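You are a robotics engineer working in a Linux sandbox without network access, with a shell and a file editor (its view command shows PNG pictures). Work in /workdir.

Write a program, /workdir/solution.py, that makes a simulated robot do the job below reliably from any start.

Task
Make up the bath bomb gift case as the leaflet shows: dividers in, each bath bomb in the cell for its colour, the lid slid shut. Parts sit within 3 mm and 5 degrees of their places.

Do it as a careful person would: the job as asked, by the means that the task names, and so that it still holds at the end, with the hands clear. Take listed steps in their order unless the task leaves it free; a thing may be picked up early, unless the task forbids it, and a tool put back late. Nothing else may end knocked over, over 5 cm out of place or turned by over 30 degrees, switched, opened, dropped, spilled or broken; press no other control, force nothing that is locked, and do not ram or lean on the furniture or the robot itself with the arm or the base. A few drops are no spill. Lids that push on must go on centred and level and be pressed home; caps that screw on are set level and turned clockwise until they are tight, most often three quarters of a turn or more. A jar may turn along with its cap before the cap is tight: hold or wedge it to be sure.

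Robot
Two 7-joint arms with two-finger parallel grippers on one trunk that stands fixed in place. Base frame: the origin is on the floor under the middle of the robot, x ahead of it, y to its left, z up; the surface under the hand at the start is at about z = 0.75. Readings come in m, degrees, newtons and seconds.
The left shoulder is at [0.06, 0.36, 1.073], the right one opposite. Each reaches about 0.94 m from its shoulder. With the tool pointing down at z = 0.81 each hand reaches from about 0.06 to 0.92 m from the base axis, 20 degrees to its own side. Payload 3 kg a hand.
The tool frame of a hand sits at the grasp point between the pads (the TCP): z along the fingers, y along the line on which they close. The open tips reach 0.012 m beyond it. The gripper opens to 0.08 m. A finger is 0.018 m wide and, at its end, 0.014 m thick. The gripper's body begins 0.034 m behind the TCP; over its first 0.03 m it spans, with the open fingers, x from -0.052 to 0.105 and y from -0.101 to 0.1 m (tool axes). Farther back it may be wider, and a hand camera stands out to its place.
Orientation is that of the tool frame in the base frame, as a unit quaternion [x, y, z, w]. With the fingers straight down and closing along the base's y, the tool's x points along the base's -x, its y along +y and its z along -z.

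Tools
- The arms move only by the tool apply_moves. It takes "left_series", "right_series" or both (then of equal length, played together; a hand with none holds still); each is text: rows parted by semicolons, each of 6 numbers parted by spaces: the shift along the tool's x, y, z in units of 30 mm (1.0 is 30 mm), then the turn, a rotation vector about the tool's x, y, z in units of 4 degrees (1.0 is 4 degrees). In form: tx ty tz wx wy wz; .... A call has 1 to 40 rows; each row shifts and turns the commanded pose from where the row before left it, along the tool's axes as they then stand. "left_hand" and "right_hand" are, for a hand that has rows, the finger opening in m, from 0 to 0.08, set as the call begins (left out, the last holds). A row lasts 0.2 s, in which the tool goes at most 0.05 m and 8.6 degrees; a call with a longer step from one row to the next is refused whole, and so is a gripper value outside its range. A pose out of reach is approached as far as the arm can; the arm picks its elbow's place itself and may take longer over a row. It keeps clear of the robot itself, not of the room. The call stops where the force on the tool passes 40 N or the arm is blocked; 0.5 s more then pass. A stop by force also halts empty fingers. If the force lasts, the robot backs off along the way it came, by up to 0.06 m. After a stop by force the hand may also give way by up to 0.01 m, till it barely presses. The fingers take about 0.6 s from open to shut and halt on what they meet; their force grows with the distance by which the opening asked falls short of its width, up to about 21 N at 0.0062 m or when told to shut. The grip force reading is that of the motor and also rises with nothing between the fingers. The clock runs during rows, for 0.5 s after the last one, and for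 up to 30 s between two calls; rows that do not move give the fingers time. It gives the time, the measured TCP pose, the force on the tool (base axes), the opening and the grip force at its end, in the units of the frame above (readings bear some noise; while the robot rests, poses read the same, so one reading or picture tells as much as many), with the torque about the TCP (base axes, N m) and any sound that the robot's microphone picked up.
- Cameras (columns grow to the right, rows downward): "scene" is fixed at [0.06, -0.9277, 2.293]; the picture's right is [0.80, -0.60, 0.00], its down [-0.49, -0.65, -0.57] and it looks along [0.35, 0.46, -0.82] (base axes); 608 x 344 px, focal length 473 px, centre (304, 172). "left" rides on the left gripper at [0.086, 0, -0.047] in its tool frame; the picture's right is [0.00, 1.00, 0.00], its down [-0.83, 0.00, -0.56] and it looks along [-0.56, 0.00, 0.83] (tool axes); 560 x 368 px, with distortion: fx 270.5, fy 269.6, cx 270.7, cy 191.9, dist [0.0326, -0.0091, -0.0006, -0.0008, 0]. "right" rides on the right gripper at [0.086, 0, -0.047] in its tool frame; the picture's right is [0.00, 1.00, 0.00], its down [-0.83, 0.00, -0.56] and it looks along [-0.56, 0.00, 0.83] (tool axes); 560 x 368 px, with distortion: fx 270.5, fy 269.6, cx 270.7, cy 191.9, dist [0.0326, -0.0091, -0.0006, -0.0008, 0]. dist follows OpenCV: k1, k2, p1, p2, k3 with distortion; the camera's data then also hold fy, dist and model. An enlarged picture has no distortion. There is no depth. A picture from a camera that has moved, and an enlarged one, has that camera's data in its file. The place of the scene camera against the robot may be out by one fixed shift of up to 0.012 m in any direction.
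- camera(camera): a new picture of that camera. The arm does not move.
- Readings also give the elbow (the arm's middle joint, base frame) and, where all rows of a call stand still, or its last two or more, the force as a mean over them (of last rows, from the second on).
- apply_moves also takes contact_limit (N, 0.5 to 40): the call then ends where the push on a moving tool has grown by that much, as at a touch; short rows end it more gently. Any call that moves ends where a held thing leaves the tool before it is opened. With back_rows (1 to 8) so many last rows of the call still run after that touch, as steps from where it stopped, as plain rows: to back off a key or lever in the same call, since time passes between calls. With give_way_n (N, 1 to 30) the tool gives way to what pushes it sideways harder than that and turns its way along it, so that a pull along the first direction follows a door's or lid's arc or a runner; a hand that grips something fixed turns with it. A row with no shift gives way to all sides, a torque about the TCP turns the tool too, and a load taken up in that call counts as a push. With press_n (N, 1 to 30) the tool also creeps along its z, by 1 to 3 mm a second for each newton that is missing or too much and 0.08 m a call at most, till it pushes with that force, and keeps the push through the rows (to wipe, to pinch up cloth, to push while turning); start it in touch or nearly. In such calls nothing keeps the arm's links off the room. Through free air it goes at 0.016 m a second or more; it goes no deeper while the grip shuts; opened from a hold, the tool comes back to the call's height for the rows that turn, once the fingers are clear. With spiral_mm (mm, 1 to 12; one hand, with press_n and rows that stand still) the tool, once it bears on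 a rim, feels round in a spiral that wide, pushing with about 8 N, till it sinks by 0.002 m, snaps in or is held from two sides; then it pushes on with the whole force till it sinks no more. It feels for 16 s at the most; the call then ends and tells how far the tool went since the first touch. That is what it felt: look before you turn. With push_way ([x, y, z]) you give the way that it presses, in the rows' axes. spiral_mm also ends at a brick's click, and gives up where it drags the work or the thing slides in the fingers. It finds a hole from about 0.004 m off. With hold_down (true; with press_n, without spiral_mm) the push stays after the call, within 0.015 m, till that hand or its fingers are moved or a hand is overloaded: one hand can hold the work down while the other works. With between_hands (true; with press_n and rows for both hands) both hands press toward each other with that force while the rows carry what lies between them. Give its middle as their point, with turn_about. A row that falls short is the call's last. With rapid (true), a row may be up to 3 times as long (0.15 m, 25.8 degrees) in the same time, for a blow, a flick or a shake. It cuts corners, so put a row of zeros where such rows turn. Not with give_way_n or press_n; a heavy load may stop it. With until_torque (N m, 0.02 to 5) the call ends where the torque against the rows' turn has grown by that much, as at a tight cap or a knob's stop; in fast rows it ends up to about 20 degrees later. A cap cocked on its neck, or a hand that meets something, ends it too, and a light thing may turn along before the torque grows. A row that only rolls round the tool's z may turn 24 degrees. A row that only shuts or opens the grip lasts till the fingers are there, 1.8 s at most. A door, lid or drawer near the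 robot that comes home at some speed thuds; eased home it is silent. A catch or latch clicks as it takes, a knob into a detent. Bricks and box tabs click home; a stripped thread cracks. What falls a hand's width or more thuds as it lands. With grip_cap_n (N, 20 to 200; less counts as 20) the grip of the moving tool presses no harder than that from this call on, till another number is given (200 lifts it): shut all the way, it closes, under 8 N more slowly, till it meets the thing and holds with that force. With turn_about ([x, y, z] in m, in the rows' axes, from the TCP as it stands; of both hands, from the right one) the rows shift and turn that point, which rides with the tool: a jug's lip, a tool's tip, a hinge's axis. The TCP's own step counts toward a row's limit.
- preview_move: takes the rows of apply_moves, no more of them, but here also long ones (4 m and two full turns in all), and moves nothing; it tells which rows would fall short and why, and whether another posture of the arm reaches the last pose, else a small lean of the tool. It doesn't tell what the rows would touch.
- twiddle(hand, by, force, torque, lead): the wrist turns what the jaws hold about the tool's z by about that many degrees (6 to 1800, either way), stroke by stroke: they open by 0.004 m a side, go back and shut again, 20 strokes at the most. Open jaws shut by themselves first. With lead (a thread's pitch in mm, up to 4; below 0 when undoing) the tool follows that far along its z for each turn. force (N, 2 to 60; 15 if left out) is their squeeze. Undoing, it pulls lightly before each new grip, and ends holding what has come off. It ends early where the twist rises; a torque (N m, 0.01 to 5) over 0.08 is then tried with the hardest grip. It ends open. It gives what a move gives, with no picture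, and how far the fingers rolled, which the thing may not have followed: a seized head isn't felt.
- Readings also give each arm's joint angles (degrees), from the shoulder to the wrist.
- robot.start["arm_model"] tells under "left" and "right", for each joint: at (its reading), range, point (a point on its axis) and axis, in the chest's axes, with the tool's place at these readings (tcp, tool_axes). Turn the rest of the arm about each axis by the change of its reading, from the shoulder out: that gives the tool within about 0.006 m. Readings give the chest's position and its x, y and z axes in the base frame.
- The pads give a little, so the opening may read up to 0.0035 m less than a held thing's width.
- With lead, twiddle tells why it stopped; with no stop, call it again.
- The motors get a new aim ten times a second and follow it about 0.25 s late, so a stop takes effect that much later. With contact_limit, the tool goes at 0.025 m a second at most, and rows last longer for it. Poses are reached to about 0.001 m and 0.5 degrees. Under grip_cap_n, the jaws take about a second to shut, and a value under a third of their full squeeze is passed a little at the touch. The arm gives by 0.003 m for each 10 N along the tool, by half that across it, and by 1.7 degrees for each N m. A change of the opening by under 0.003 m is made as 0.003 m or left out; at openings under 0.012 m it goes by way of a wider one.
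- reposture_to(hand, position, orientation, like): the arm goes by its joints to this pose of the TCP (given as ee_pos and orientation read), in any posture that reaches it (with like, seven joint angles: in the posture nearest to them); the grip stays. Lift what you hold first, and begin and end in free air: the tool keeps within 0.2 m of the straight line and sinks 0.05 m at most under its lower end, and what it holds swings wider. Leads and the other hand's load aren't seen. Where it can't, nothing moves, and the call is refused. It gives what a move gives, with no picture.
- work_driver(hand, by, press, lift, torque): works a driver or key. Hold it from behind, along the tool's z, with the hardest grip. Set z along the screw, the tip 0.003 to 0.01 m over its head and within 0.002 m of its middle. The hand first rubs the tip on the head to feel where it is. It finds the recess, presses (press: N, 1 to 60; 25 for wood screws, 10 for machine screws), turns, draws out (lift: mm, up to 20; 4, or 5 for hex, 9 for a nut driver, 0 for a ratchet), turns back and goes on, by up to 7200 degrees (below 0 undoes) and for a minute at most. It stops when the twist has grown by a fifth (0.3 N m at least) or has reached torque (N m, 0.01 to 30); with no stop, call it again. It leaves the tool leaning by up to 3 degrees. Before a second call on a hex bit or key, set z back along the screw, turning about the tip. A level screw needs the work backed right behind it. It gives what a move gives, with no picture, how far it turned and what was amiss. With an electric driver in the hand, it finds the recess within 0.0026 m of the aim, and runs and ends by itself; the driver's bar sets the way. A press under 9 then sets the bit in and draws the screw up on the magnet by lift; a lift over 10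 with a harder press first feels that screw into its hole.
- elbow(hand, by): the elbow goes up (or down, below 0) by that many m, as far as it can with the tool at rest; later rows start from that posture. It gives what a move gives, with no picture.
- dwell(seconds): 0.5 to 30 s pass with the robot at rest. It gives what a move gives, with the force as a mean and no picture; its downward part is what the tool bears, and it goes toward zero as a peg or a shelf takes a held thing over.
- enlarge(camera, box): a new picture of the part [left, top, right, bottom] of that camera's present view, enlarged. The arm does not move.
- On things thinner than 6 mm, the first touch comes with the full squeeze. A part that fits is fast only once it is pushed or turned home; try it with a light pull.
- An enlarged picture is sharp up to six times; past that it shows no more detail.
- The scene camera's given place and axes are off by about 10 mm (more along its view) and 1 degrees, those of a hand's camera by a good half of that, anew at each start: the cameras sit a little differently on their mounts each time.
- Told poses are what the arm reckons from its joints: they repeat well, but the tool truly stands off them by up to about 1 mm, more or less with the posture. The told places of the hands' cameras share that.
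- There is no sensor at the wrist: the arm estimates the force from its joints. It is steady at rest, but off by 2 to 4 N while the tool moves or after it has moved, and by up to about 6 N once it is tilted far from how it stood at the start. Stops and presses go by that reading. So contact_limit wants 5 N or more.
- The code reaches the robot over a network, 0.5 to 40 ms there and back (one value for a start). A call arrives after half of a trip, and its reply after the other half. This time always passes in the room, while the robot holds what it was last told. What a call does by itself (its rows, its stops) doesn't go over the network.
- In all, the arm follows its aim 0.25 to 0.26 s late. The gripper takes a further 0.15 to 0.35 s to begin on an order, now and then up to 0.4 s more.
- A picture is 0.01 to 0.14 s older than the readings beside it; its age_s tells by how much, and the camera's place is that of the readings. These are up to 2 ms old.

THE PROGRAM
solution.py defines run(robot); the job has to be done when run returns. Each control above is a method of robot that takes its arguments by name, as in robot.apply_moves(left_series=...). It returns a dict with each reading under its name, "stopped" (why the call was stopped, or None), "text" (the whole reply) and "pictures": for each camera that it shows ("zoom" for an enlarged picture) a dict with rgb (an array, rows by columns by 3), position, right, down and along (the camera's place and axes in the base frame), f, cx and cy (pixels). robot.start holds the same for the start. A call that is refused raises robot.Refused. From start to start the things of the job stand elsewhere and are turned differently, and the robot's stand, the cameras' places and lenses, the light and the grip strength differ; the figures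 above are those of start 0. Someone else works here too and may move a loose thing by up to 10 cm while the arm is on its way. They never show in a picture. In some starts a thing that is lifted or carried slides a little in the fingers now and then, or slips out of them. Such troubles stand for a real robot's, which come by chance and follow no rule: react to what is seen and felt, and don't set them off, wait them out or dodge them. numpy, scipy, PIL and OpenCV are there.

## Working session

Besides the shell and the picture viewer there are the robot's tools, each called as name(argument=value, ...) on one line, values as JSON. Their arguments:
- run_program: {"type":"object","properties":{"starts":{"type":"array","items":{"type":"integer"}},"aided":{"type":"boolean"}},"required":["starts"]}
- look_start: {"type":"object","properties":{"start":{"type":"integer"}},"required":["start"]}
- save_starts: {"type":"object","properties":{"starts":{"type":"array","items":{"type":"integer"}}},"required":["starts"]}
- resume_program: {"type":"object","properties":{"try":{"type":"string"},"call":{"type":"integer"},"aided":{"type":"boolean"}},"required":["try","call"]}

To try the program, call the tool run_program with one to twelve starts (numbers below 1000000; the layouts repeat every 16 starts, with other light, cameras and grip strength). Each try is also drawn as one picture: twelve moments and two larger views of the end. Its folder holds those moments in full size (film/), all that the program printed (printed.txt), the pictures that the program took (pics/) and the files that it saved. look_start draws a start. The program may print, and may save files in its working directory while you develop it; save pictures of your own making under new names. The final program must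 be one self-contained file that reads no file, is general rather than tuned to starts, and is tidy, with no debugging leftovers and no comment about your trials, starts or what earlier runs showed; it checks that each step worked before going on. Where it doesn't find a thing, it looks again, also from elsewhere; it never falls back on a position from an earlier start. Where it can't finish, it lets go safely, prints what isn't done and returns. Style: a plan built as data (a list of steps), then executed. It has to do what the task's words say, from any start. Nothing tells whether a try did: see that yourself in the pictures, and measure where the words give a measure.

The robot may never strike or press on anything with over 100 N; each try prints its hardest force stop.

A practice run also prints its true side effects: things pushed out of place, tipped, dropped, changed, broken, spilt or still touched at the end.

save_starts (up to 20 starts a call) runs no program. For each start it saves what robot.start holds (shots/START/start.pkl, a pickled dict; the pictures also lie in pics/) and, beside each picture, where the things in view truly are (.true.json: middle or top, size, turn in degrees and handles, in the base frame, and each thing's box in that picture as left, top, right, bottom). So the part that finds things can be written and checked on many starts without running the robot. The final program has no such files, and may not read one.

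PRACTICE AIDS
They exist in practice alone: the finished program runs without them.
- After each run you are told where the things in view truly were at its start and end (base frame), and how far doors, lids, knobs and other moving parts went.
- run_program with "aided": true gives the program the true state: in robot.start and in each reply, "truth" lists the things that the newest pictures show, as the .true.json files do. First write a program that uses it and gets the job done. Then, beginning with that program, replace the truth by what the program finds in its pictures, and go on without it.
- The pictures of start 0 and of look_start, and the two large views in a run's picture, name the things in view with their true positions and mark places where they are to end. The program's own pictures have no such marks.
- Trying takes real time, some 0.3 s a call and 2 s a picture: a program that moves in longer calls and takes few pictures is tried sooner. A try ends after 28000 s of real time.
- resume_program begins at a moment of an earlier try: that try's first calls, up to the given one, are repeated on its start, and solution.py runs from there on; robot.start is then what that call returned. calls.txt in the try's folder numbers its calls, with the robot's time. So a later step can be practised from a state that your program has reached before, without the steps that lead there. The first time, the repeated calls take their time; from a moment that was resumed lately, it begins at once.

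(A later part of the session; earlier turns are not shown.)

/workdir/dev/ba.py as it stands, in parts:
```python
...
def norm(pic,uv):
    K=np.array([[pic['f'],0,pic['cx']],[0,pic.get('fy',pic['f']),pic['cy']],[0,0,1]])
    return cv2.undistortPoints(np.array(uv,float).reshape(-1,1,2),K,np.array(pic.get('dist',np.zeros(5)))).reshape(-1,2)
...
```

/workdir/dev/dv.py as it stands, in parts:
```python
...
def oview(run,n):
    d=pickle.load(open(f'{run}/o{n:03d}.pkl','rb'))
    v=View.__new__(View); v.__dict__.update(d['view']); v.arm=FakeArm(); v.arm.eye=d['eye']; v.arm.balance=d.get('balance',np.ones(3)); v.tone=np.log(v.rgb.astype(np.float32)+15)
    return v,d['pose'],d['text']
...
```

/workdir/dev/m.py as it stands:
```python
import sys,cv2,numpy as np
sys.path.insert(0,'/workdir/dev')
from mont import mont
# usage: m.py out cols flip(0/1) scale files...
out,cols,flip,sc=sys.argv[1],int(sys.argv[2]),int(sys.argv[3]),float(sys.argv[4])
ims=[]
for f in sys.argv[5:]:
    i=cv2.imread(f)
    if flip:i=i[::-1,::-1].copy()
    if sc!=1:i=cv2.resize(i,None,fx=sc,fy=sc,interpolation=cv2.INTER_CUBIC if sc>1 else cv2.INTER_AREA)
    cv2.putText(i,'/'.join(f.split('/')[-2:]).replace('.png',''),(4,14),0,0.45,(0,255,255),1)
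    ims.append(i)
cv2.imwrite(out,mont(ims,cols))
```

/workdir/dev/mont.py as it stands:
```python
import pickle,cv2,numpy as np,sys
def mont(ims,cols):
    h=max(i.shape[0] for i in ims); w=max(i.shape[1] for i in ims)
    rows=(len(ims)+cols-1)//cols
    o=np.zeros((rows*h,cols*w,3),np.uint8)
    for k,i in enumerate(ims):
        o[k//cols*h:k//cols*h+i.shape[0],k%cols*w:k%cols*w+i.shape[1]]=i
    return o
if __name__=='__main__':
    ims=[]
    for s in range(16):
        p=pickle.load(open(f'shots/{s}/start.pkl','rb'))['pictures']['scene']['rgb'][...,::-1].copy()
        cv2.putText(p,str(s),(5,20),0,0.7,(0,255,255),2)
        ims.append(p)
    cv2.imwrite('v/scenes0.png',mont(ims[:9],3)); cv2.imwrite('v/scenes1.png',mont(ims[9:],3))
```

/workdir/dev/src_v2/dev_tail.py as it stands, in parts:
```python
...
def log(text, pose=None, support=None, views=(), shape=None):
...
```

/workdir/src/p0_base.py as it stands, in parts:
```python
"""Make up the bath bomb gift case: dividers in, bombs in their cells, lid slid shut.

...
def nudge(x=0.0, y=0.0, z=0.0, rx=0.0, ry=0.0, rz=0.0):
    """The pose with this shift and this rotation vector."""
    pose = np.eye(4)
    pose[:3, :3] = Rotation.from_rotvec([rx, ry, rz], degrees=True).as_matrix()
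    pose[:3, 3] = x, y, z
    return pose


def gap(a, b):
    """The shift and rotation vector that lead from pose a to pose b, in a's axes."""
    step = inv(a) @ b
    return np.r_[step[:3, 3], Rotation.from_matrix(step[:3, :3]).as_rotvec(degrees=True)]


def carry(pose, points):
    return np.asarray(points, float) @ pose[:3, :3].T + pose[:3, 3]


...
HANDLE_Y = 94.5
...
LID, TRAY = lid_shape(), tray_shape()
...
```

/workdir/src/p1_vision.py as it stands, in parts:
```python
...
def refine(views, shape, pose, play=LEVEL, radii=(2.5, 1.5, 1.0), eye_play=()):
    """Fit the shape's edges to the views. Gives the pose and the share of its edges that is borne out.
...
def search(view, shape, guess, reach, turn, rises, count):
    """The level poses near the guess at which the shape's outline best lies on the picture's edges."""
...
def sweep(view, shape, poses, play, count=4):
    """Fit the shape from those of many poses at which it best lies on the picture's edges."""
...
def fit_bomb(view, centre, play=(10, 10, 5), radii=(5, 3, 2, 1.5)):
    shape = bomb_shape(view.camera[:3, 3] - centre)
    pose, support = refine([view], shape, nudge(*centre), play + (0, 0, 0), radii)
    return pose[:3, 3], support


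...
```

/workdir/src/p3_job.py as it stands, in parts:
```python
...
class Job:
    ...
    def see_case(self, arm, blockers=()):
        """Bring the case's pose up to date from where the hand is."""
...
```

```bash
cd /workdir && sed -n '/bring the case/,/fit the near/p' runs/022_start41/log.txt | grep -v -e align -e 'n=5' | sed 's/  */ /g' | cut -c1-130 | head -60; grep 'END.*bomb' runs/022_start41/log.txt runs/022_start34/log.txt -h | tr '\n' ';' | sed 's/END//g; s/bath bomb//g; s/  */ /g'
```

```text
===== bring the case within reach
 mv l t=18.1 n=13 [724.8 185.5 911.5] yaw 5.6 F [-1.2, 0.1, 0.4] open 29.6 0.0 
see_case [761.98 90.11 751.15] yaw 5.43 sup 0.89 #006
 mv l t=19.8 n=4 [724.7 185.7 827.3] yaw 5.5 F [-0.9, 0.1, 1.0] open 29.6 0.0 
 mv l t=21.5 n=2 [724.3 185.9 803.6] yaw 5.0 F [-0.6, 0.5, 2.9] open 29.6 0.0 
 mv l t=27.1 n=16 [611.4 189.4 804. ] yaw 0.2 F [0.9, 0.1, 0.5] open 7.8 27.0 
 mv l t=28.9 n=4 [611.4 189.4 803.9] yaw 0.2 F [1.0, 0.9, 0.3] open 14.8 0.1 
 mv l t=30.2 n=4 [611.9 189.9 843.4] yaw 0.2 F [-0.2, 0.8, -1.3] open 14.8 0.0 
 mv l t=31.5 n=4 [611.7 188.4 912.8] yaw -0.2 F [-0.7, 0.0, -0.9] open 14.8 0.0 
see_case [640.13 90.16 751.56] yaw 0.01 sup 0.30 #007
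STUCK the case is not where it was
===== bring the case within reach
 mv l t=34.2 n=9 [ 499.9 101. 1120.7] yaw -0.2 F [-1.9, 0.4, -0.5] open 79.6 0.0 
find_case [550.44 88.57 750.61] yaw 0.22 sup 0.91 #008
===== calibrate the right camera
 mv l t=37.7 n=11 [ 449.1 429.4 1080. ] yaw 0.2 F [-0.3, -0.6, 0.7] open 79.6 0.0 
 mv r t=41.8 n=18 [449.6 115.9 949.8] yaw -15.0 F [-1.7, -0.4, -0.6] open 80.0 0.1 
cal [556.1 82.5 746.97] yaw 0.64 sup 0.85 #009
cal [556.09 84.58 745.61] yaw 0.48 sup 0.87 #010
 mv r t=46.3 n=7 [547.8 86.3 983. ] yaw 30.1 F [0.2, 0.9, -2.0] open 80.0 0.1 
cal [556.21 88.15 742.9 ] yaw 0.26 sup 0.84 #011
 mv r t=48.7 n=7 [467.4 52.4 970. ] yaw 65.0 F [-0.5, 0.8, -2.7] open 80.0 0.1 
cal [556.53 94.33 744.08] yaw 0.50 sup 0.89 #012
calibrated right eye [ 7.99 -6.08 -7.55 -0.38 -0.72 0.21] miss 0.8 [549.36 88.7 748.78] yaw -0.09 sup 0.85 
===== find the tray
 mv r t=53.1 n=16 [ 449.9 -430.1 1080.5] yaw 0.1 F [-1.2, 0.8, -1.6] open 80.0 0.1 
 mv l t=54.5 n=4 [ 473.6 358.3 1056.8] yaw 0.1 F [-0.1, 1.4, -0.1] open 79.6 0.1 
tray [671.74 355.63 750. ] yaw -1.98 sup 0.47 #013
tray [666.17 354.98 750.01] yaw -2.54 sup 0.54 #014
===== fit the far long divider
 mv l t=60.0 n=15 [673.9 390.2 857.6] yaw -92.8 F [-1.4, 0.5, 0.7] open 10.9 0.1 
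divider [-6.5 5.9 0. -0. 0. 0.1] [715.91 358.63 786.05] yaw -2.43 sup 0.19 #015
STUCK the divider is not in its holder
===== fit the far long divider
 mv l t=63.8 n=15 [ 500.5 99.5 1120.5] yaw 0.1 F [-0.1, 0.9, -1.0] open 80.0 0.0 
find_case [550.27 88.94 750.41] yaw 0.17 sup 0.88 #016
 mv l t=66.8 n=9 [ 590.3 355.5 1055.3] yaw 0.2 F [0.5, 0.5, 0.3] open 80.0 0.0 
tray [733.02 352.71 750.01] yaw -2.20 sup 0.68 #017
 mv l t=68.1 n=3 [ 656.9 351.6 1056.4] yaw -0.4 F [-1.9, 1.0, -0.7] open 80.0 0.1 
tray [733.12 352.23 750.01] yaw -2.47 sup 0.91 #018
 mv l t=71.7 n=15 [740.1 388.1 857.9] yaw -92.4 F [0.6, -0.1, 0.2] open 10.9 0.0 
divider [-1.2 0.4 0.2 -0. 0. 0. ] [787.92 350.27 786.17] yaw -2.43 sup 0.92 #019
 mv l t=77.0 n=7 [789.1 372.1 774.6] yaw -92.3 F [-0.9, -0.5, 1.2] open 10.9 0.1 
 TRUTH in hand long divider [-21.0, -1.0, 5.0] 0
 mv l t=82.2 n=14 [687.7 372.3 774.7] yaw -92.3 F [3.2, 0.0, -0.5] open 3.5 26.9 
 mv l t=83.9 n=4 [687.5 372.3 774.6] yaw -92.3 F [1.3, 0.2, -0.5] open 10.5 0.1 
 mv l t=85.2 n=4 [687.2 372.3 814. ] yaw -92.3 F [0.3, -0.7, -0.2] open 10.5 0.0 
divider [ 1.4 0.6 0.1 -0. -0. 0.2] [687.42 350.38 786.09] yaw -2.27 sup 0.89 #020
 mv l t=92.0 n=7 [687.5 371.7 774. ] yaw -92.8 F [-0.2, 0.1, 2.0] open 10.5 0.0 
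 mv l t=96.4 n=11 [688.1 371.4 889.5] yaw -92.8 F [-0.1, 0.6, -0.9] open 3.5 27.7 
held [ 0.33 -0.48 -0.26 0.21 -0.04 0.21] [687.61 350. 901.43] yaw -2.50 sup 0.82 #021
 mv l t=99.6 n=13 [578.7 110.6 890.7] yaw -89.8 F [0.8, 0.7, -0.6] open 3.5 27.1 
see_case [549.67 89.67 750.69] yaw 0.23 sup 0.95 #022
 mv l t=101.2 n=4 [578.5 111.1 839.5] yaw -89.8 F [-0.9, 0.6, -1.3] open 3.5 27.2 
see_case [549.74 89.59 750.77] yaw 0.15 sup 0.95 #023
 TRUTH in hand long divider [-20.0, -0.0, 3.0] 0
 mv l t=108.8 n=11 [577.4 110.8 810.8] yaw -89.8 F [-0.9, 0.2, 0.7] open 3.5 26.3 
 mv l t=117.7 n=11 [577.5 110.6 782.4] yaw -90.1 F [-1.1, 0.4, 1.3] open 3.5 27.1 
 mv l t=119.2 n=4 [577.5 110.7 782.4] yaw -90.1 F [-1.0, 0.5, 1.4] open 10.5 0.0 
 mv l t=120.5 n=4 [577.4 110.6 822.8] yaw -90.1 F [-0.5, 0.5, -0.8] open 10.5 0.0 
 pink [57. 1. 27.] -65.0 3; pink [-60. 63. 27.] -65.0 5; yellow [-55. 0. 27.] -85.0 2; blue [ 0. 0. 27.] -90.0 3; yellow [ 0. 63. 27.] -86.0 2; pink [ 1. -62. 27.] -54.0 2; blue [56. 64. 27.] -90.0 2; blue [-56. -62. 27.] -87.0 13; yellow [ 58. -61. 27.] 83.0 2; pink [57. 1. 27.] -58.0 6; pink [-54.9 65. 27. ] -58.0 7; yellow [-56. 3. 27.] -87.0 6; blue [ 0.1 3. 27. ] -88.0 6; yellow [ 57. -60. 27.] 33.0 6; pink [ -0.1 -61. 27. ] -75.0 6; blue [58.1 65. 27. ] -58.0 7; blue [-57. -59. 27.] -62.0 7; yellow [ 0.1 65. 27. ] -87.0 7;
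```

```bash
cd /workdir && sed -n '/slide the lid/,$p' runs/022_start34/log.txt | grep -v -e align -e 'mv r' | sed 's/  */ /g' | cut -c1-130 | head -42; grep -H 'front edge' runs/022*/log.txt | cut -c10- | tr '\n' ';'; grep -h 'lid shut' runs/022*/log.txt
```

```text
===== slide the lid shut
 mv l t=438.1 n=8 [557.7 267.7 946.8] yaw 0.2 F [1.1, 1.5, 1.7] open 80.0 0.0 
lid [590.35 266.35 772.23] yaw -0.57 sup 0.85 #089
 mv l t=440.2 n=7 [591.4 360.2 813.5] yaw -0.7 F [-0.7, 1.8, 2.8] open 27.9 0.0 
 mv l t=441.9 n=2 [591.5 360.8 790.7] yaw -0.7 F [0.8, 0.2, 3.7] open 27.9 0.1 
 mv l t=443.8 n=5 [591.6 360.9 790.8] yaw -0.6 F [1.2, 0.2, 4.4] open 12.9 20.9 
 mv l t=445.5 n=6 [590.7 361.1 849.6] yaw -0.6 F [-0.5, -0.4, -0.3] open 12.9 20.9 
 mv l t=447.9 n=9 [692.6 308. 852.2] yaw 0.5 F [1.0, -0.7, 0.9] open 12.9 20.7 
 TRUTH in hand sliding lid [1.0, -94.0, 9.0] 0
see_case [692.87 16.97 750.71] yaw 0.28 sup 0.97 #090
lid held [-0.2 1.11 -0.94 0.27 -0.06 0.17] [692.4 214.97 833.07] yaw 0.63 sup 0.89 #091
 mv l t=454.1 n=3 [692.6 307.4 837. ] yaw -0.1 F [0.4, 0.0, 0.6] open 12.9 20.6 
see_case [692.89 17.13 750.55] yaw 0.26 sup 0.98 #092
lid held [ 0.73 0.81 -8.51 0.6 0.3 0.17] [692.69 214.59 809.73] yaw 0.22 sup 0.67 #093
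 mv l t=458.7 n=15 [691.3 306.5 830.7] yaw -0.1 F [-0.4, 0.7, 2.5] open 12.9 20.9 
 mv l t=460.9 n=7 [691.6 285.6 830. ] yaw -0.0 F [-0.1, 2.3, 2.7] open 12.9 21.6 
see_case [692.91 17.18 750.58] yaw 0.27 sup 0.98 #094
lid held [-0.48 -0.48 7.59 -2.41 -0.24 -0.27] [691.5 192.37 809.76] yaw 0.06 sup 0.75 #095
front edge 75.1 62.6
 mv l t=463.9 n=7 [691.7 306.9 831.2] yaw 0.0 F [0.7, -0.8, 1.0] open 12.9 21.3 
 mv l t=468.4 n=20 [691.8 307.1 829.9] yaw -0.0 F [0.5, 0.5, 1.0] open 12.9 21.0 
 mv l t=470.3 n=7 [691.4 286.2 830.6] yaw -0.3 F [0.4, 2.8, 1.7] open 12.9 20.8 
see_case [692.93 17.1 750.55] yaw 0.24 sup 0.98 #096
lid held [-0.74 -0.73 4.84 -3.07 -0.06 -0.33] [690.49 192.67 807.97] yaw -0.35 sup 0.72 #097
front edge 76.1 62.1
 mv l t=473.3 n=7 [692.7 306.8 830.5] yaw -0.1 F [1.3, -0.6, 0.1] open 12.9 20.8 
 mv l t=474.3 n=2 [691.4 311.9 830.6] yaw -0.1 F [1.3, 0.0, 1.1] open 12.9 21.2 
STUCK the lid does not go into its grooves
 mv l t=480.3 n=7 [690.8 312.2 889.4] yaw -0.1 F [-0.8, 0.6, -0.2] open 12.9 21.2 
 mv l t=482.4 n=8 [591.8 360.1 851.5] yaw -0.2 F [-0.4, -0.1, 0.6] open 12.9 21.1 
 mv l t=484.0 n=5 [591.8 360.5 851.2] yaw -0.6 F [0.3, -0.6, 0.2] open 12.9 20.8 
 mv l t=485.5 n=5 [591.9 360.9 851.4] yaw -0.6 F [-0.6, -0.4, 0.6] open 12.9 21.6 
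 mv l t=488.8 n=14 [592.4 361.6 791.2] yaw -0.6 F [1.4, -0.7, 4.8] open 12.9 20.9 
 mv l t=490.4 n=4 [591.7 361.1 790.3] yaw -0.6 F [1.0, 0.0, 2.7] open 20.9 0.0 
 mv l t=491.7 n=4 [591.5 361.3 830. ] yaw -0.6 F [0.9, 0.8, 1.5] open 20.9 0.1 
===== slide the lid shut
 mv l t=494.8 n=13 [ 499.8 100.7 1120.9] yaw -0.0 F [1.3, 0.9, 2.4] open 79.8 0.2 
find_case [692.15 15.85 750.79] yaw -0.20 sup 0.71 #098
 mv l t=498.0 n=9 [558.7 267.6 946.3] yaw 0.0 F [0.6, 1.2, 1.5] open 79.8 0.1 
lid [590.39 265.75 772.24] yaw -0.84 sup 0.84 #099
 mv l t=500.1 n=7 [591.8 360. 814.9] yaw -1.1 F [-0.3, 1.2, 2.7] open 27.9 0.1 
 mv l t=501.8 n=2 [591.9 360.6 789.5] yaw -1.1 F [0.2, 1.0, 3.7] open 27.9 0.1 
start34/log.txt:front edge 75.1 62.6;start34/log.txt:front edge 76.1 62.1;start34/log.txt:front edge 85.6 59.4;start34/log.txt:front edge 85.3 59.4;start34/log.txt:front edge 76.4 63.4;start34/log.txt:front edge 75.5 63.4;start34/log.txt:front edge 75.1 52.7;start38/log.txt:front edge 75.5 52.2;start40/log.txt:front edge 75.6 52.4;start41/log.txt:front edge 76.4 51.7;start44/log.txt:front edge 76.0 52.1;start45/log.txt:front edge 75.9 52.1;start46/log.txt:front edge 75.4 51.8;start47/log.txt:front edge 75.2 52.6;===== slide the lid shut
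===== slide the lid shut
===== slide the lid shut
===== slide the lid shut
lid shut [ 1.19 -0.54 -0.43  0.15 -0.01  0.06] [694.04   1.22 803.66] yaw 0.58 sup 0.80  #127
===== slide the lid shut
lid shut [-0.51  0.02 -0.3  -0.16  0.02 -0.07] [593.32 -42.34 803.4 ] yaw -1.72 sup 0.96  #095
===== slide the lid shut
lid shut [ 1.17 -0.64 -0.61  0.17  0.08  0.02] [697.79  15.69 803.14] yaw 0.23 sup 0.91  #097
===== slide the lid shut
lid shut [-0.23 -0.19 -0.28 -0.06  0.14  0.04] [547.84  88.4  802.74] yaw 0.31 sup 0.96  #102
===== slide the lid shut
lid shut [ 0.13 -0.46 -0.63  0.13 -0.    0.08] [670.89  47.67 802.43] yaw 0.07 sup 0.94  #101
===== slide the lid shut
lid shut [-0.17 -0.53 -0.43  0.19 -0.04  0.09] [589.25 109.97 803.47] yaw 0.46 sup 0.87  #101
===== slide the lid shut
lid shut [-0.4  -0.2  -0.28 -0.1   0.14 -0.05] [ 667.78 -100.32  802.04] yaw 0.31 sup 0.84  #097
===== slide the lid shut
lid shut [ 0.18 -1.05 -1.11  0.19 -0.04  0.04] [675.03 -95.11 802.82] yaw 0.08 sup 0.80  #101
```

```bash
cd /workdir && grep -e '^in cell' -e '^release' -e '^in hand' -e '===== put' runs/022_start41/log.txt | sed 's/  */ /g' | cut -c1-70 | paste - - - - | cut -c1-230; python3 - <<'E'
import glob,re,numpy as np
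for r in sorted(glob.glob('runs/022*')):
    L=open(r+'/log.txt').read()
    T=[float(t) for t in re.findall(r'END .* bomb \[.*\] \S+ (\S+)',L)]
    P=np.array([p.split() for p in re.findall(r'END .* bomb \[(.*)\]',L)],float)[:,:2]
    o=P-np.round(P/(56.5,62.5))*(56.5,62.5)
    print(r[-2:],T,o.mean(0).round(1),np.linalg.norm(o,axis=1).max().round(1), re.findall(r'\ntray.*sup (\S+)',L))
E
cat > dev/t_lid2.py <<'E'
exec(open('/workdir/dev/dv.py').read())
import re
for r in sorted(glob.glob('/workdir/runs/022_start*')):
    L=open(r+'/log.txt').read()
    for g,n in re.findall(r'\nlid held \[(.*?)\].*#(\d+)',L)[:(9 if r[-2:]=='34' else 2)]:
        v,p,t=oview(r,int(n)); g=np.array(g.split(),float); guess=p@inv(nudge(*g))
        about = nudge(0, HANDLE_Y, 12)
        poses = [guess @ about @ nudge(x, 0, z, rx=sag) @ inv(about) for x in range(-3, 4) for z in range(-2, 3) for sag in np.arange(-4, 4.1, 0.5)]
        q,s=sweep(v,LID,poses,(3,3,1,2,1,1)); q2,s2=refine([v],LID,guess,(3,3,1,2,1,1))
        print(r[-2:],n,g[:4],'| %.2f'%s,gap(guess,q)[:4],'| %.2f'%s2,gap(guess,q2)[:4])
E
python3 dev/t_lid2.py
```

```text
===== put a pink bomb in cell (1, 0)	in hand [ 0.2 -0. 2.4] [ 0.2 -0.2 3.3] [604.44 87.62 858.67] yaw -0.00	release [ 0.1 0.1 49.9]	in cell [1.5 0.1 0. ] [606.21 88.78 776.06] yaw -0.00 sup 0.78 #051
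===== put a pink bomb in cell (-1, 1)	in hand [ 0.2 -0. 2.2] [ 0.3 -0.2 3.1] [492.98 151.72 859.11] yaw -0.0	release [-0.1 -0.3 65. ]	in cell [-2.1 -0.3 0. ] [489.09 151.18 776.41] yaw -0.00 sup 0.76 #056
===== put a pink bomb in cell (0, -1)	in hand [-0. -0. 2.3] [-0.1 -0.2 3. ] [547.83 25.97 858.87] yaw -0.00 	release [ 0.1 -0.2 76. ]	in cell [ 1.7 -0.4 0. ] [550.01 25.87 775.88] yaw -0.00 sup 0.81 #061
===== put a blue bomb in cell (0, 0)	in hand [ 0.1 -0. 3.5] [-0.1 -0.2 4.1] [548.79 87.81 858.31] yaw -0.00	release [-0.1 -0.1 49.1]	in cell [ 0.9 -0.4 0. ] [549.06 88.42 776.28] yaw -0.00 sup 0.72 #066
===== put a blue bomb in cell (1, 1)	in hand [ 0.2 -0. 2.1] [ 0.4 -0.2 3.1] [603.9 150.59 859.73] yaw -0.00	release [ 0. 0.1 64.2]	in cell [ 0.4 -0.1 0. ] [604.6 151.67 776.93] yaw -0.00 sup 0.80 #071
===== put a blue bomb in cell (-1, -1)	in hand [ 0. -0. 2.9] [ 0.3 -0.2 2.9] [492.08 28.1 857.03] yaw -0.00 s	release [-0.1 0.7 76.2]	in cell [0.6 0.5 0. ] [492.68 26.73 775.99] yaw -0.00 sup 0.70 #076
===== put a yellow bomb in cell (0, 1)	in hand [ 1.1 -0. 2.5] [ 0.8 -0.2 3. ] [550.22 151.19 858.88] yaw -0.0	release [-0.1 -0.2 64.5]	in cell [ 0.9 -0.4 0. ] [548.68 151.01 776.4 ] yaw -0.00 sup 0.77 #081
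===== put a yellow bomb in cell (-1, 0)	in hand [ 0.1 -0. 2.4] [ 0.1 -0.2 3. ] [490.85 88.42 860.36] yaw -0.00	release [ 0.9 -0.4 50.2]	in cell [ 1.9 -0.6 0. ] [493.73 88.32 776.42] yaw -0.00 sup 0.68 #086
===== put a yellow bomb in cell (1, -1)	in hand [-0.9 -0. 10.3] [-0.5 -0.2 10.5] [604.88 25.06 852.01] yaw -0.	release [ 0.3 0.4 68.5]	in cell [1.7 0. 0. ] [606.49 26.56 775.96] yaw -0.00 sup 0.76 #091
34 [6.0, 7.0, 6.0, 6.0, 6.0, 6.0, 7.0, 7.0, 7.0] [0.5 2.4] 3.5 ['0.70', '0.74']
38 [1.0, 1.0, 1.0, 1.0, 0.0, 0.0, 0.0, 0.0, 0.0] [0.7 0. ] 1.8 ['0.69', '0.98']
40 [1.0, 1.0, 0.0, 0.0, 0.0, 1.0, 7.0, 1.0, 1.0] [0.  0.6] 4.5 ['0.73', '0.74']
41 [3.0, 5.0, 2.0, 3.0, 2.0, 2.0, 2.0, 13.0, 2.0] [0.1 0.7] 3.5 ['0.47', '0.54', '0.68', '0.91']
44 [1.0, 2.0, 1.0, 1.0, 1.0, 1.0, 6.0, 1.0, 2.0] [0.4 0.6] 1.6 ['0.84', '0.94']
45 [0.0, 1.0, 1.0, 0.0, 1.0, 1.0, 1.0, 1.0, 1.0] [0.  0.1] 1.6 ['0.75', '0.70']
46 [1.0, 0.0, 1.0, 1.0, 168.0, 1.0, 1.0, 0.0, 1.0] [ 0.7 -0.6] 1.8 ['0.82', '0.92']
47 [0.0, 1.0, 0.0, 1.0, 0.0, 1.0, 1.0, 1.0, 1.0] [0.  0.6] 1.1 ['0.69', '0.90']
34 091 [-0.2   1.11 -0.94  0.27] | 0.89 [-0.21  1.11 -0.87  0.31] | 0.88 [-0.28  0.99 -0.58  0.33]
34 093 [ 0.73  0.81 -8.51  0.6 ] | 0.89 [ 0.18  0.4  -0.14 -0.02] | 0.89 [ 0.19  0.4  -0.13 -0.01]
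34 095 [-0.48 -0.48  7.59 -2.41] | 0.75 [-0.39 -0.87  6.09 -3.67] | 0.59 [ 0.02 -1.37  0.73 -0.07]
34 097 [-0.74 -0.73  4.84 -3.07] | 0.71 [-0.77 -0.42  5.91 -2.1 ] | 0.60 [-0.52 -1.55  0.18  0.25]
34 101 [-0.24  1.83 -0.28  0.12] | 0.95 [-0.16  1.99 -0.67  0.09] | 0.95 [-0.27  1.82 -0.16  0.17]
34 103 [ 0.62 -0.05 -7.86  0.23] | 0.88 [ 0.09  0.47 -0.48 -0.04] | 0.88 [ 0.09  0.47 -0.48 -0.04]
34 105 [-0.3   0.23  5.89 -0.52] | 0.85 [-0.42  0.18  6.52 -0.29] | 0.62 [ 0.01 -1.85  0.47  0.06]
34 107 [-0.22  0.05  3.45 -1.77] | 0.71 [-0.21  0.05  3.33 -1.83] | 0.67 [-0.02  0.77  0.62 -1.77]
34 111 [-0.77  1.48  0.08  0.1 ] | 0.94 [-0.77  1.51  0.09  0.14] | 0.94 [-0.77  1.51  0.07  0.14]
38 089 [-0.01  1.21 -1.65  0.11] | 0.92 [ 0.01  1.24 -1.7   0.11] | 0.91 [-0.2   0.93 -0.79  0.27]
38 091 [ 0.79  0.68 -0.91 -0.08] | 0.82 [ 0.75  0.44 -0.61 -0.2 ] | 0.80 [ 0.7   0.57 -0.46  0.02]
40 091 [-2.36  1.58 -1.68  0.2 ] | 0.97 [-2.35  1.65 -1.76  0.24] | 0.74 [-2.42  0.67  0.46  0.18]
40 093 [ 0.29  0.21 -0.06  0.19] | 0.96 [ 0.28  0.15 -0.02  0.13] | 0.96 [ 0.28  0.15 -0.02  0.13]
41 096 [-0.23 -0.76 -2.26 -0.06] | 0.95 [-0.02 -0.32 -3.06  0.07] | 0.95 [-0.37 -1.11 -1.8  -0.24]
41 098 [-0.01  0.09 -0.19  0.05] | 0.93 [-0.15 -0.21  0.27 -0.1 ] | 0.93 [-0.02  0.06 -0.16  0.03]
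44 095 [-0.78  0.48 -1.45 -0.02] | 0.97 [-0.83  0.41 -1.26  0.01] | 0.95 [-0.9   0.23 -1.03 -0.04]
44 097 [ 0.08  0.1  -0.08 -0.02] | 0.97 [-0.03 -0.16  0.31 -0.08] | 0.97 [ 0.09  0.13 -0.1   0.  ]
45 095 [ 0.36  1.54 -0.14 -0.09] | 0.84 [ 0.37  1.58 -0.17 -0.06] | 0.83 [ 0.36  1.57 -0.16 -0.06]
45 097 [-0.16 -0.64 -1.36 -0.03] | 0.89 [-0.18 -0.73 -1.3  -0.1 ] | 0.84 [-0.27 -0.39  0.2   1.14]
46 091 [ 1.43 -0.39 -0.32  0.09] | 0.82 [ 1.48 -0.41 -0.52 -0.04] | 0.76 [ 1.36 -0.69 -0.68 -0.45]
46 093 [-0.38  0.22 -0.6  -0.22] | 0.88 [-0.44  0.16 -0.3  -0.13] | 0.89 [-0.42  0.17 -0.33 -0.14]
47 095 [0.46 0.64 0.64 0.17] | 0.88 [0.44 0.6  0.7  0.15] | 0.88 [0.55 0.76 0.3  0.12]
47 097 [ 0.47  0.79 -0.42 -0.14] | 0.94 [ 0.33  0.62  0.2  -0.02] | 0.94 [ 0.44  0.76 -0.29 -0.1 ]
```

```bash
cd /workdir && sed -n '/blue bomb in cell (1, 1)/,/in cell \[/p' runs/022_start40/log.txt | sed 's/  */ /g' | cut -c1-140; sed -n '/pink bomb in cell (-1, 1)/,/in cell \[/p' runs/022_start41/log.txt | sed 's/  */ /g' | cut -c1-140 | tail -12;  grep -h '^in cell' runs/02[12]*/log.txt | python3 -c "
import sys,re,numpy as np
o=np.array([re.search(r'\[(.*?)\]',l).group(1).split() for l in sys.stdin],float)[:,:2]
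print(len(o),o.mean(0),o.std(0),np.sort(np.linalg.norm(o,axis=1))[-12:].round(1))"
```

```text
===== put a blue bomb in cell (1, 1)
 mv r t=300.2 n=7 [ 750.9 -161.8 862.2] yaw -5.2 F [2.1, 0.5, 1.1] open 57.8 0.0 
bomb [ 749.26 -163.52 780.03] yaw -0.00 sup 0.98 #062
 mv r t=303.2 n=12 [ 749.5 -163.1 820.4] yaw 64.8 F [1.6, -1.3, 0.2] open 57.8 0.1 
 mv r t=305.5 n=9 [ 749.5 -163.1 782.2] yaw 64.8 F [1.3, 0.4, 1.5] open 57.8 0.1 
 mv r t=307.4 n=5 [ 749.5 -163. 782.4] yaw 64.8 F [0.8, 0.3, 1.4] open 43.7 28.9 
 mv r t=311.2 n=16 [750.2 77.9 865.4] yaw 1.1 F [1.2, 0.2, -0.2] open 43.7 28.7 
 TRUTH in hand blue bath bomb [3.0, -0.0, 3.0] 7
see_case [695.24 14.19 749.64] yaw 0.69 sup 0.99 #063
in hand [0.6 0. 2.4] [ 1.6 -0. 3.5] [749.14 77.85 861.75] yaw -0.00 sup 0.57 #064
 mv r t=312.8 n=4 [750.1 76.2 834.6] yaw 0.8 F [1.8, 0.6, 0.5] open 43.7 28.4 
 align [-0.44 0.1 0.14 -0.03 -0.35 -0.12]
 mv r t=314.1 n=4 [752.2 76.8 820.4] yaw 0.8 F [1.7, 0.1, 0.1] open 43.7 29.0 
release [ 0. -0.5 67.3]
 mv r t=315.6 n=4 [752.2 76.9 820.4] yaw 0.8 F [1.7, 0.2, 0.4] open 51.7 0.1 
 mv r t=317.2 n=5 [747.1 73.9 864.4] yaw 0.8 F [1.8, 0.9, -1.0] open 51.7 0.1 
see_case [694.91 14.68 749.28] yaw 0.62 sup 0.99 #065
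in cell [-3.4 -0.8 0. ] [747.28 76.99 776.67] yaw -0.00 sup 0.86 #066
 mv r t=271.9 n=20 [493.3 152. 862.8] yaw -0.5 F [-0.1, 0.8, -1.8] open 43.7 26.6 
see_case [547.64 88.77 749.07] yaw -0.03 sup 0.95 #053
in hand [ 0.2 -0. 2.2] [ 0.3 -0.2 3.1] [492.98 151.72 859.11] yaw -0.00 sup 0.99 #054
 mv r t=273.6 n=4 [491.6 151.3 830.7] yaw 0.2 F [-1.4, -0.7, -1.7] open 43.7 27.2 
 align [ 0.53 0.22 -0.61 -0.16 -0.07 0.23]
 mv r t=274.9 n=4 [491.3 151.2 817.1] yaw 0.1 F [-1.1, -0.1, -2.2] open 43.7 26.3 
release [-0.1 -0.3 65. ]
 mv r t=276.4 n=4 [491.4 151.2 817.2] yaw 0.1 F [-1.1, 0.0, -1.6] open 51.9 0.0 
 mv r t=278.0 n=5 [491.4 151.1 861.5] yaw 0.1 F [-1.1, -0.4, -0.4] open 51.9 0.1 
 mv r t=279.1 n=3 [531.4 150.9 861.3] yaw 0.1 F [-0.7, -1.8, -1.2] open 51.9 0.0 
see_case [547.41 88.74 748.92] yaw -0.20 sup 0.93 #055
in cell [-2.1 -0.3 0. ] [489.09 151.18 776.41] yaw -0.00 sup 0.76 #056
162 [ 0.70432099 -0.06296296] [0.64034605 0.43587416] [1.7 1.7 1.7 1.7 1.8 1.8 1.8 1.9 2.  2.1 2.2 3.5]
```

```bash
cd /workdir && cat > dev/t_cell.py <<'E'
exec(open('/workdir/dev/dv.py').read())
import re
v,p,t=oview('/workdir/runs/022_start40',64)
c0=carry(v.tool,(0.6,0,2.4))
for play,radii in (((3,3,3),(5,3,2,1.5)),((5,5,5),(5,4,3,2,1.5)),((5,5,5),(7,5,3,2,1.5))):
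    c,s=fit_bomb(v,c0,play,radii); c2,s2=fit_bomb(v,c,play,(3,2,1.5)); print(carry(inv(v.tool),c),s,carry(inv(v.tool),c2),s2)
E=[]
for r in sorted(glob.glob('/workdir/runs/02[12]_start*')):
    L=open(r+'/log.txt').read()
    m=re.search(r'check all the cells.*?see_case.*?#(\d+)\ncells.*?#(\d+)',L,re.S)
    if not m or r.endswith('022_start34'): continue
    _,case,_=oview(r,int(m.group(1))); v,_,_=oview(r,int(m.group(2)))
    P=np.array([p.split() for p in re.findall(r'END .* bomb \[(.*)\]',L)],float)[:,:2]
    e=[];S=[]
    for q in P:
        cell=np.round(q/(56.5,62.5)); mid=carry(case,(*(cell*(56.5,62.5)),27.5))
        c,s=fit_bomb(v,mid,(10,10,0.1)); c,s=fit_bomb(v,c,(10,10,0.1),(2,1.5,1)); e.append(carry(inv(case),c)[:2]-q); S.append(s)
    e=np.array(e); E.append(e); print(r[-11:],e.mean(0),e.std(0),abs(e).max(0),'%.2f'%min(S))
E
python3 dev/t_cell.py; r=runs/022_start40; n=$(grep '^cells' $r/log.txt | tail -1 | grep -o '#[0-9]*' | tr -d '#'); python3 dev/m.py v/a.png 2 0 1 $r/o064.jpg $r/o$n.jpg
```

```text
[ 3.74 -0.25  3.26] 0.9913740037207274 [ 3.79 -0.24  3.23] 0.9907275033170363
[ 3.81 -0.26  3.21] 0.9913651103691667 [ 3.8  -0.24  3.23] 0.9907407699581752
[ 3.81 -0.26  3.22] 0.9913663391049151 [ 3.8  -0.24  3.23] 0.9907555448739227
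021_start32 [ 0.51 -0.41] [0.54 0.53] [1.28 1.07] 0.60
021_start33 [ 0.44 -0.12] [0.44 0.36] [0.92 0.81] 0.67
021_start35 [-0.14  0.38] [0.55 0.34] [1.08 1.2 ] 0.61
021_start36 [-0.33  0.19] [0.5  0.62] [1.11 1.21] 0.61
021_start37 [0.29 0.28] [0.47 0.46] [1.01 1.11] 0.61
021_start38 [0.25 0.8 ] [0.57 0.59] [1.57 1.68] 0.52
021_start39 [-0.33  0.28] [0.72 0.36] [1.35 0.63] 0.65
021_start41 [ 0.64 -0.05] [0.46 0.67] [1.22 1.42] 0.51
021_start43 [0.22 0.41] [0.48 0.49] [1.14 1.36] 0.54
021_start44 [0.43 0.61] [0.31 0.25] [1.22 0.95] 0.61
022_start38 [-0.31  0.24] [0.51 1.03] [1.48 1.62] 0.49
022_start40 [-0.15 -0.34] [0.58 0.77] [0.95 1.34] 0.59
022_start41 [ 0.12 -0.54] [0.76 0.94] [1.7  1.85] 0.58
022_start44 [-0.09 -0.31] [0.47 0.18] [1.   0.59] 0.59
022_start45 [0.09 0.2 ] [0.39 0.58] [0.66 1.05] 0.59
022_start46 [-0.07  0.85] [0.48 0.66] [0.79 1.75] 0.56
022_start47 [ 0.42 -0.17] [0.33 0.67] [0.86 1.46] 0.62
```

View /workdir/v/a.png

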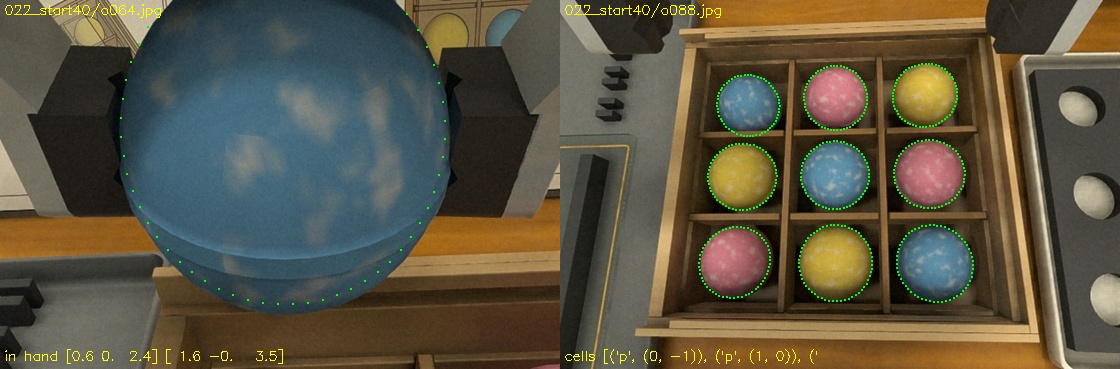

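```bash
cd /workdir && ls dev; grep -l "resum" dev/*.py | head; ls runs | cut -d_ -f1 | sort -u | tr '\n' ' '; grep -n -e 'check all' -A6 runs/022_start40/log.txt | cut -c1-100; awk '$2>395 && $2<410' runs/022_start40/calls.txt | head -20
```

```text
ba.py
build.sh
cal16.pkl
dv.py
ex1.py
ex2.py
ex3.py
ex4.py
ex5.py
ex6.py
kin.py
lg.sh
lib0.py
m.py
met.py
met1.pkl
met1.py
met2.py
mont.py
src_v1
src_v2
t1.py
t10.py
t2.py
t3.py
t4.py
t5.py
t6.py
t7.py
t8.py
t9.py
t_cell.py
t_lid.py
t_lid2.py
t_tray.py
t_tray2.py
x1.py
x2.py
x3.py
002 004 005 006 007 008 009 010 011 012 013 014 015 016 017 018 019 020 021 022 360:===== check all the cells
361-   mv r t=398.3 n=5 [695.9   6.1 943.4] yaw 0.5 F [2.9, -0.3, 1.1] open 80.0 0.1  
362-see_case [694.12  15.93 749.46] yaw 0.65 sup 0.99  #087
363-cells [('p', (0, -1)), ('p', (1, 0)), ('p', (-1, 1)), ('b', (0, 0)), ('b', (-1, -1)), ('b', (1, 
364-===== slide the lid shut
365-   mv r t=402.7 n=16 [ 449.4 -430.8 1080.3] yaw -0.1 F [1.7, 0.5, -0.6] open 80.0 0.1  
366-   mv l t=405.0 n=9 [606.5 259.8 946.7] yaw 0.1 F [-1.2, 0.3, -0.1] open 80.0 0.1  
310 396.3 s apply_moves
311 396.3 s enlarge
312 398.3 s apply_moves
313 398.3 s enlarge
314 402.7 s apply_moves
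315 405.0 s apply_moves
316 405.1 s enlarge
317 407.1 s apply_moves
318 408.8 s apply_moves
```

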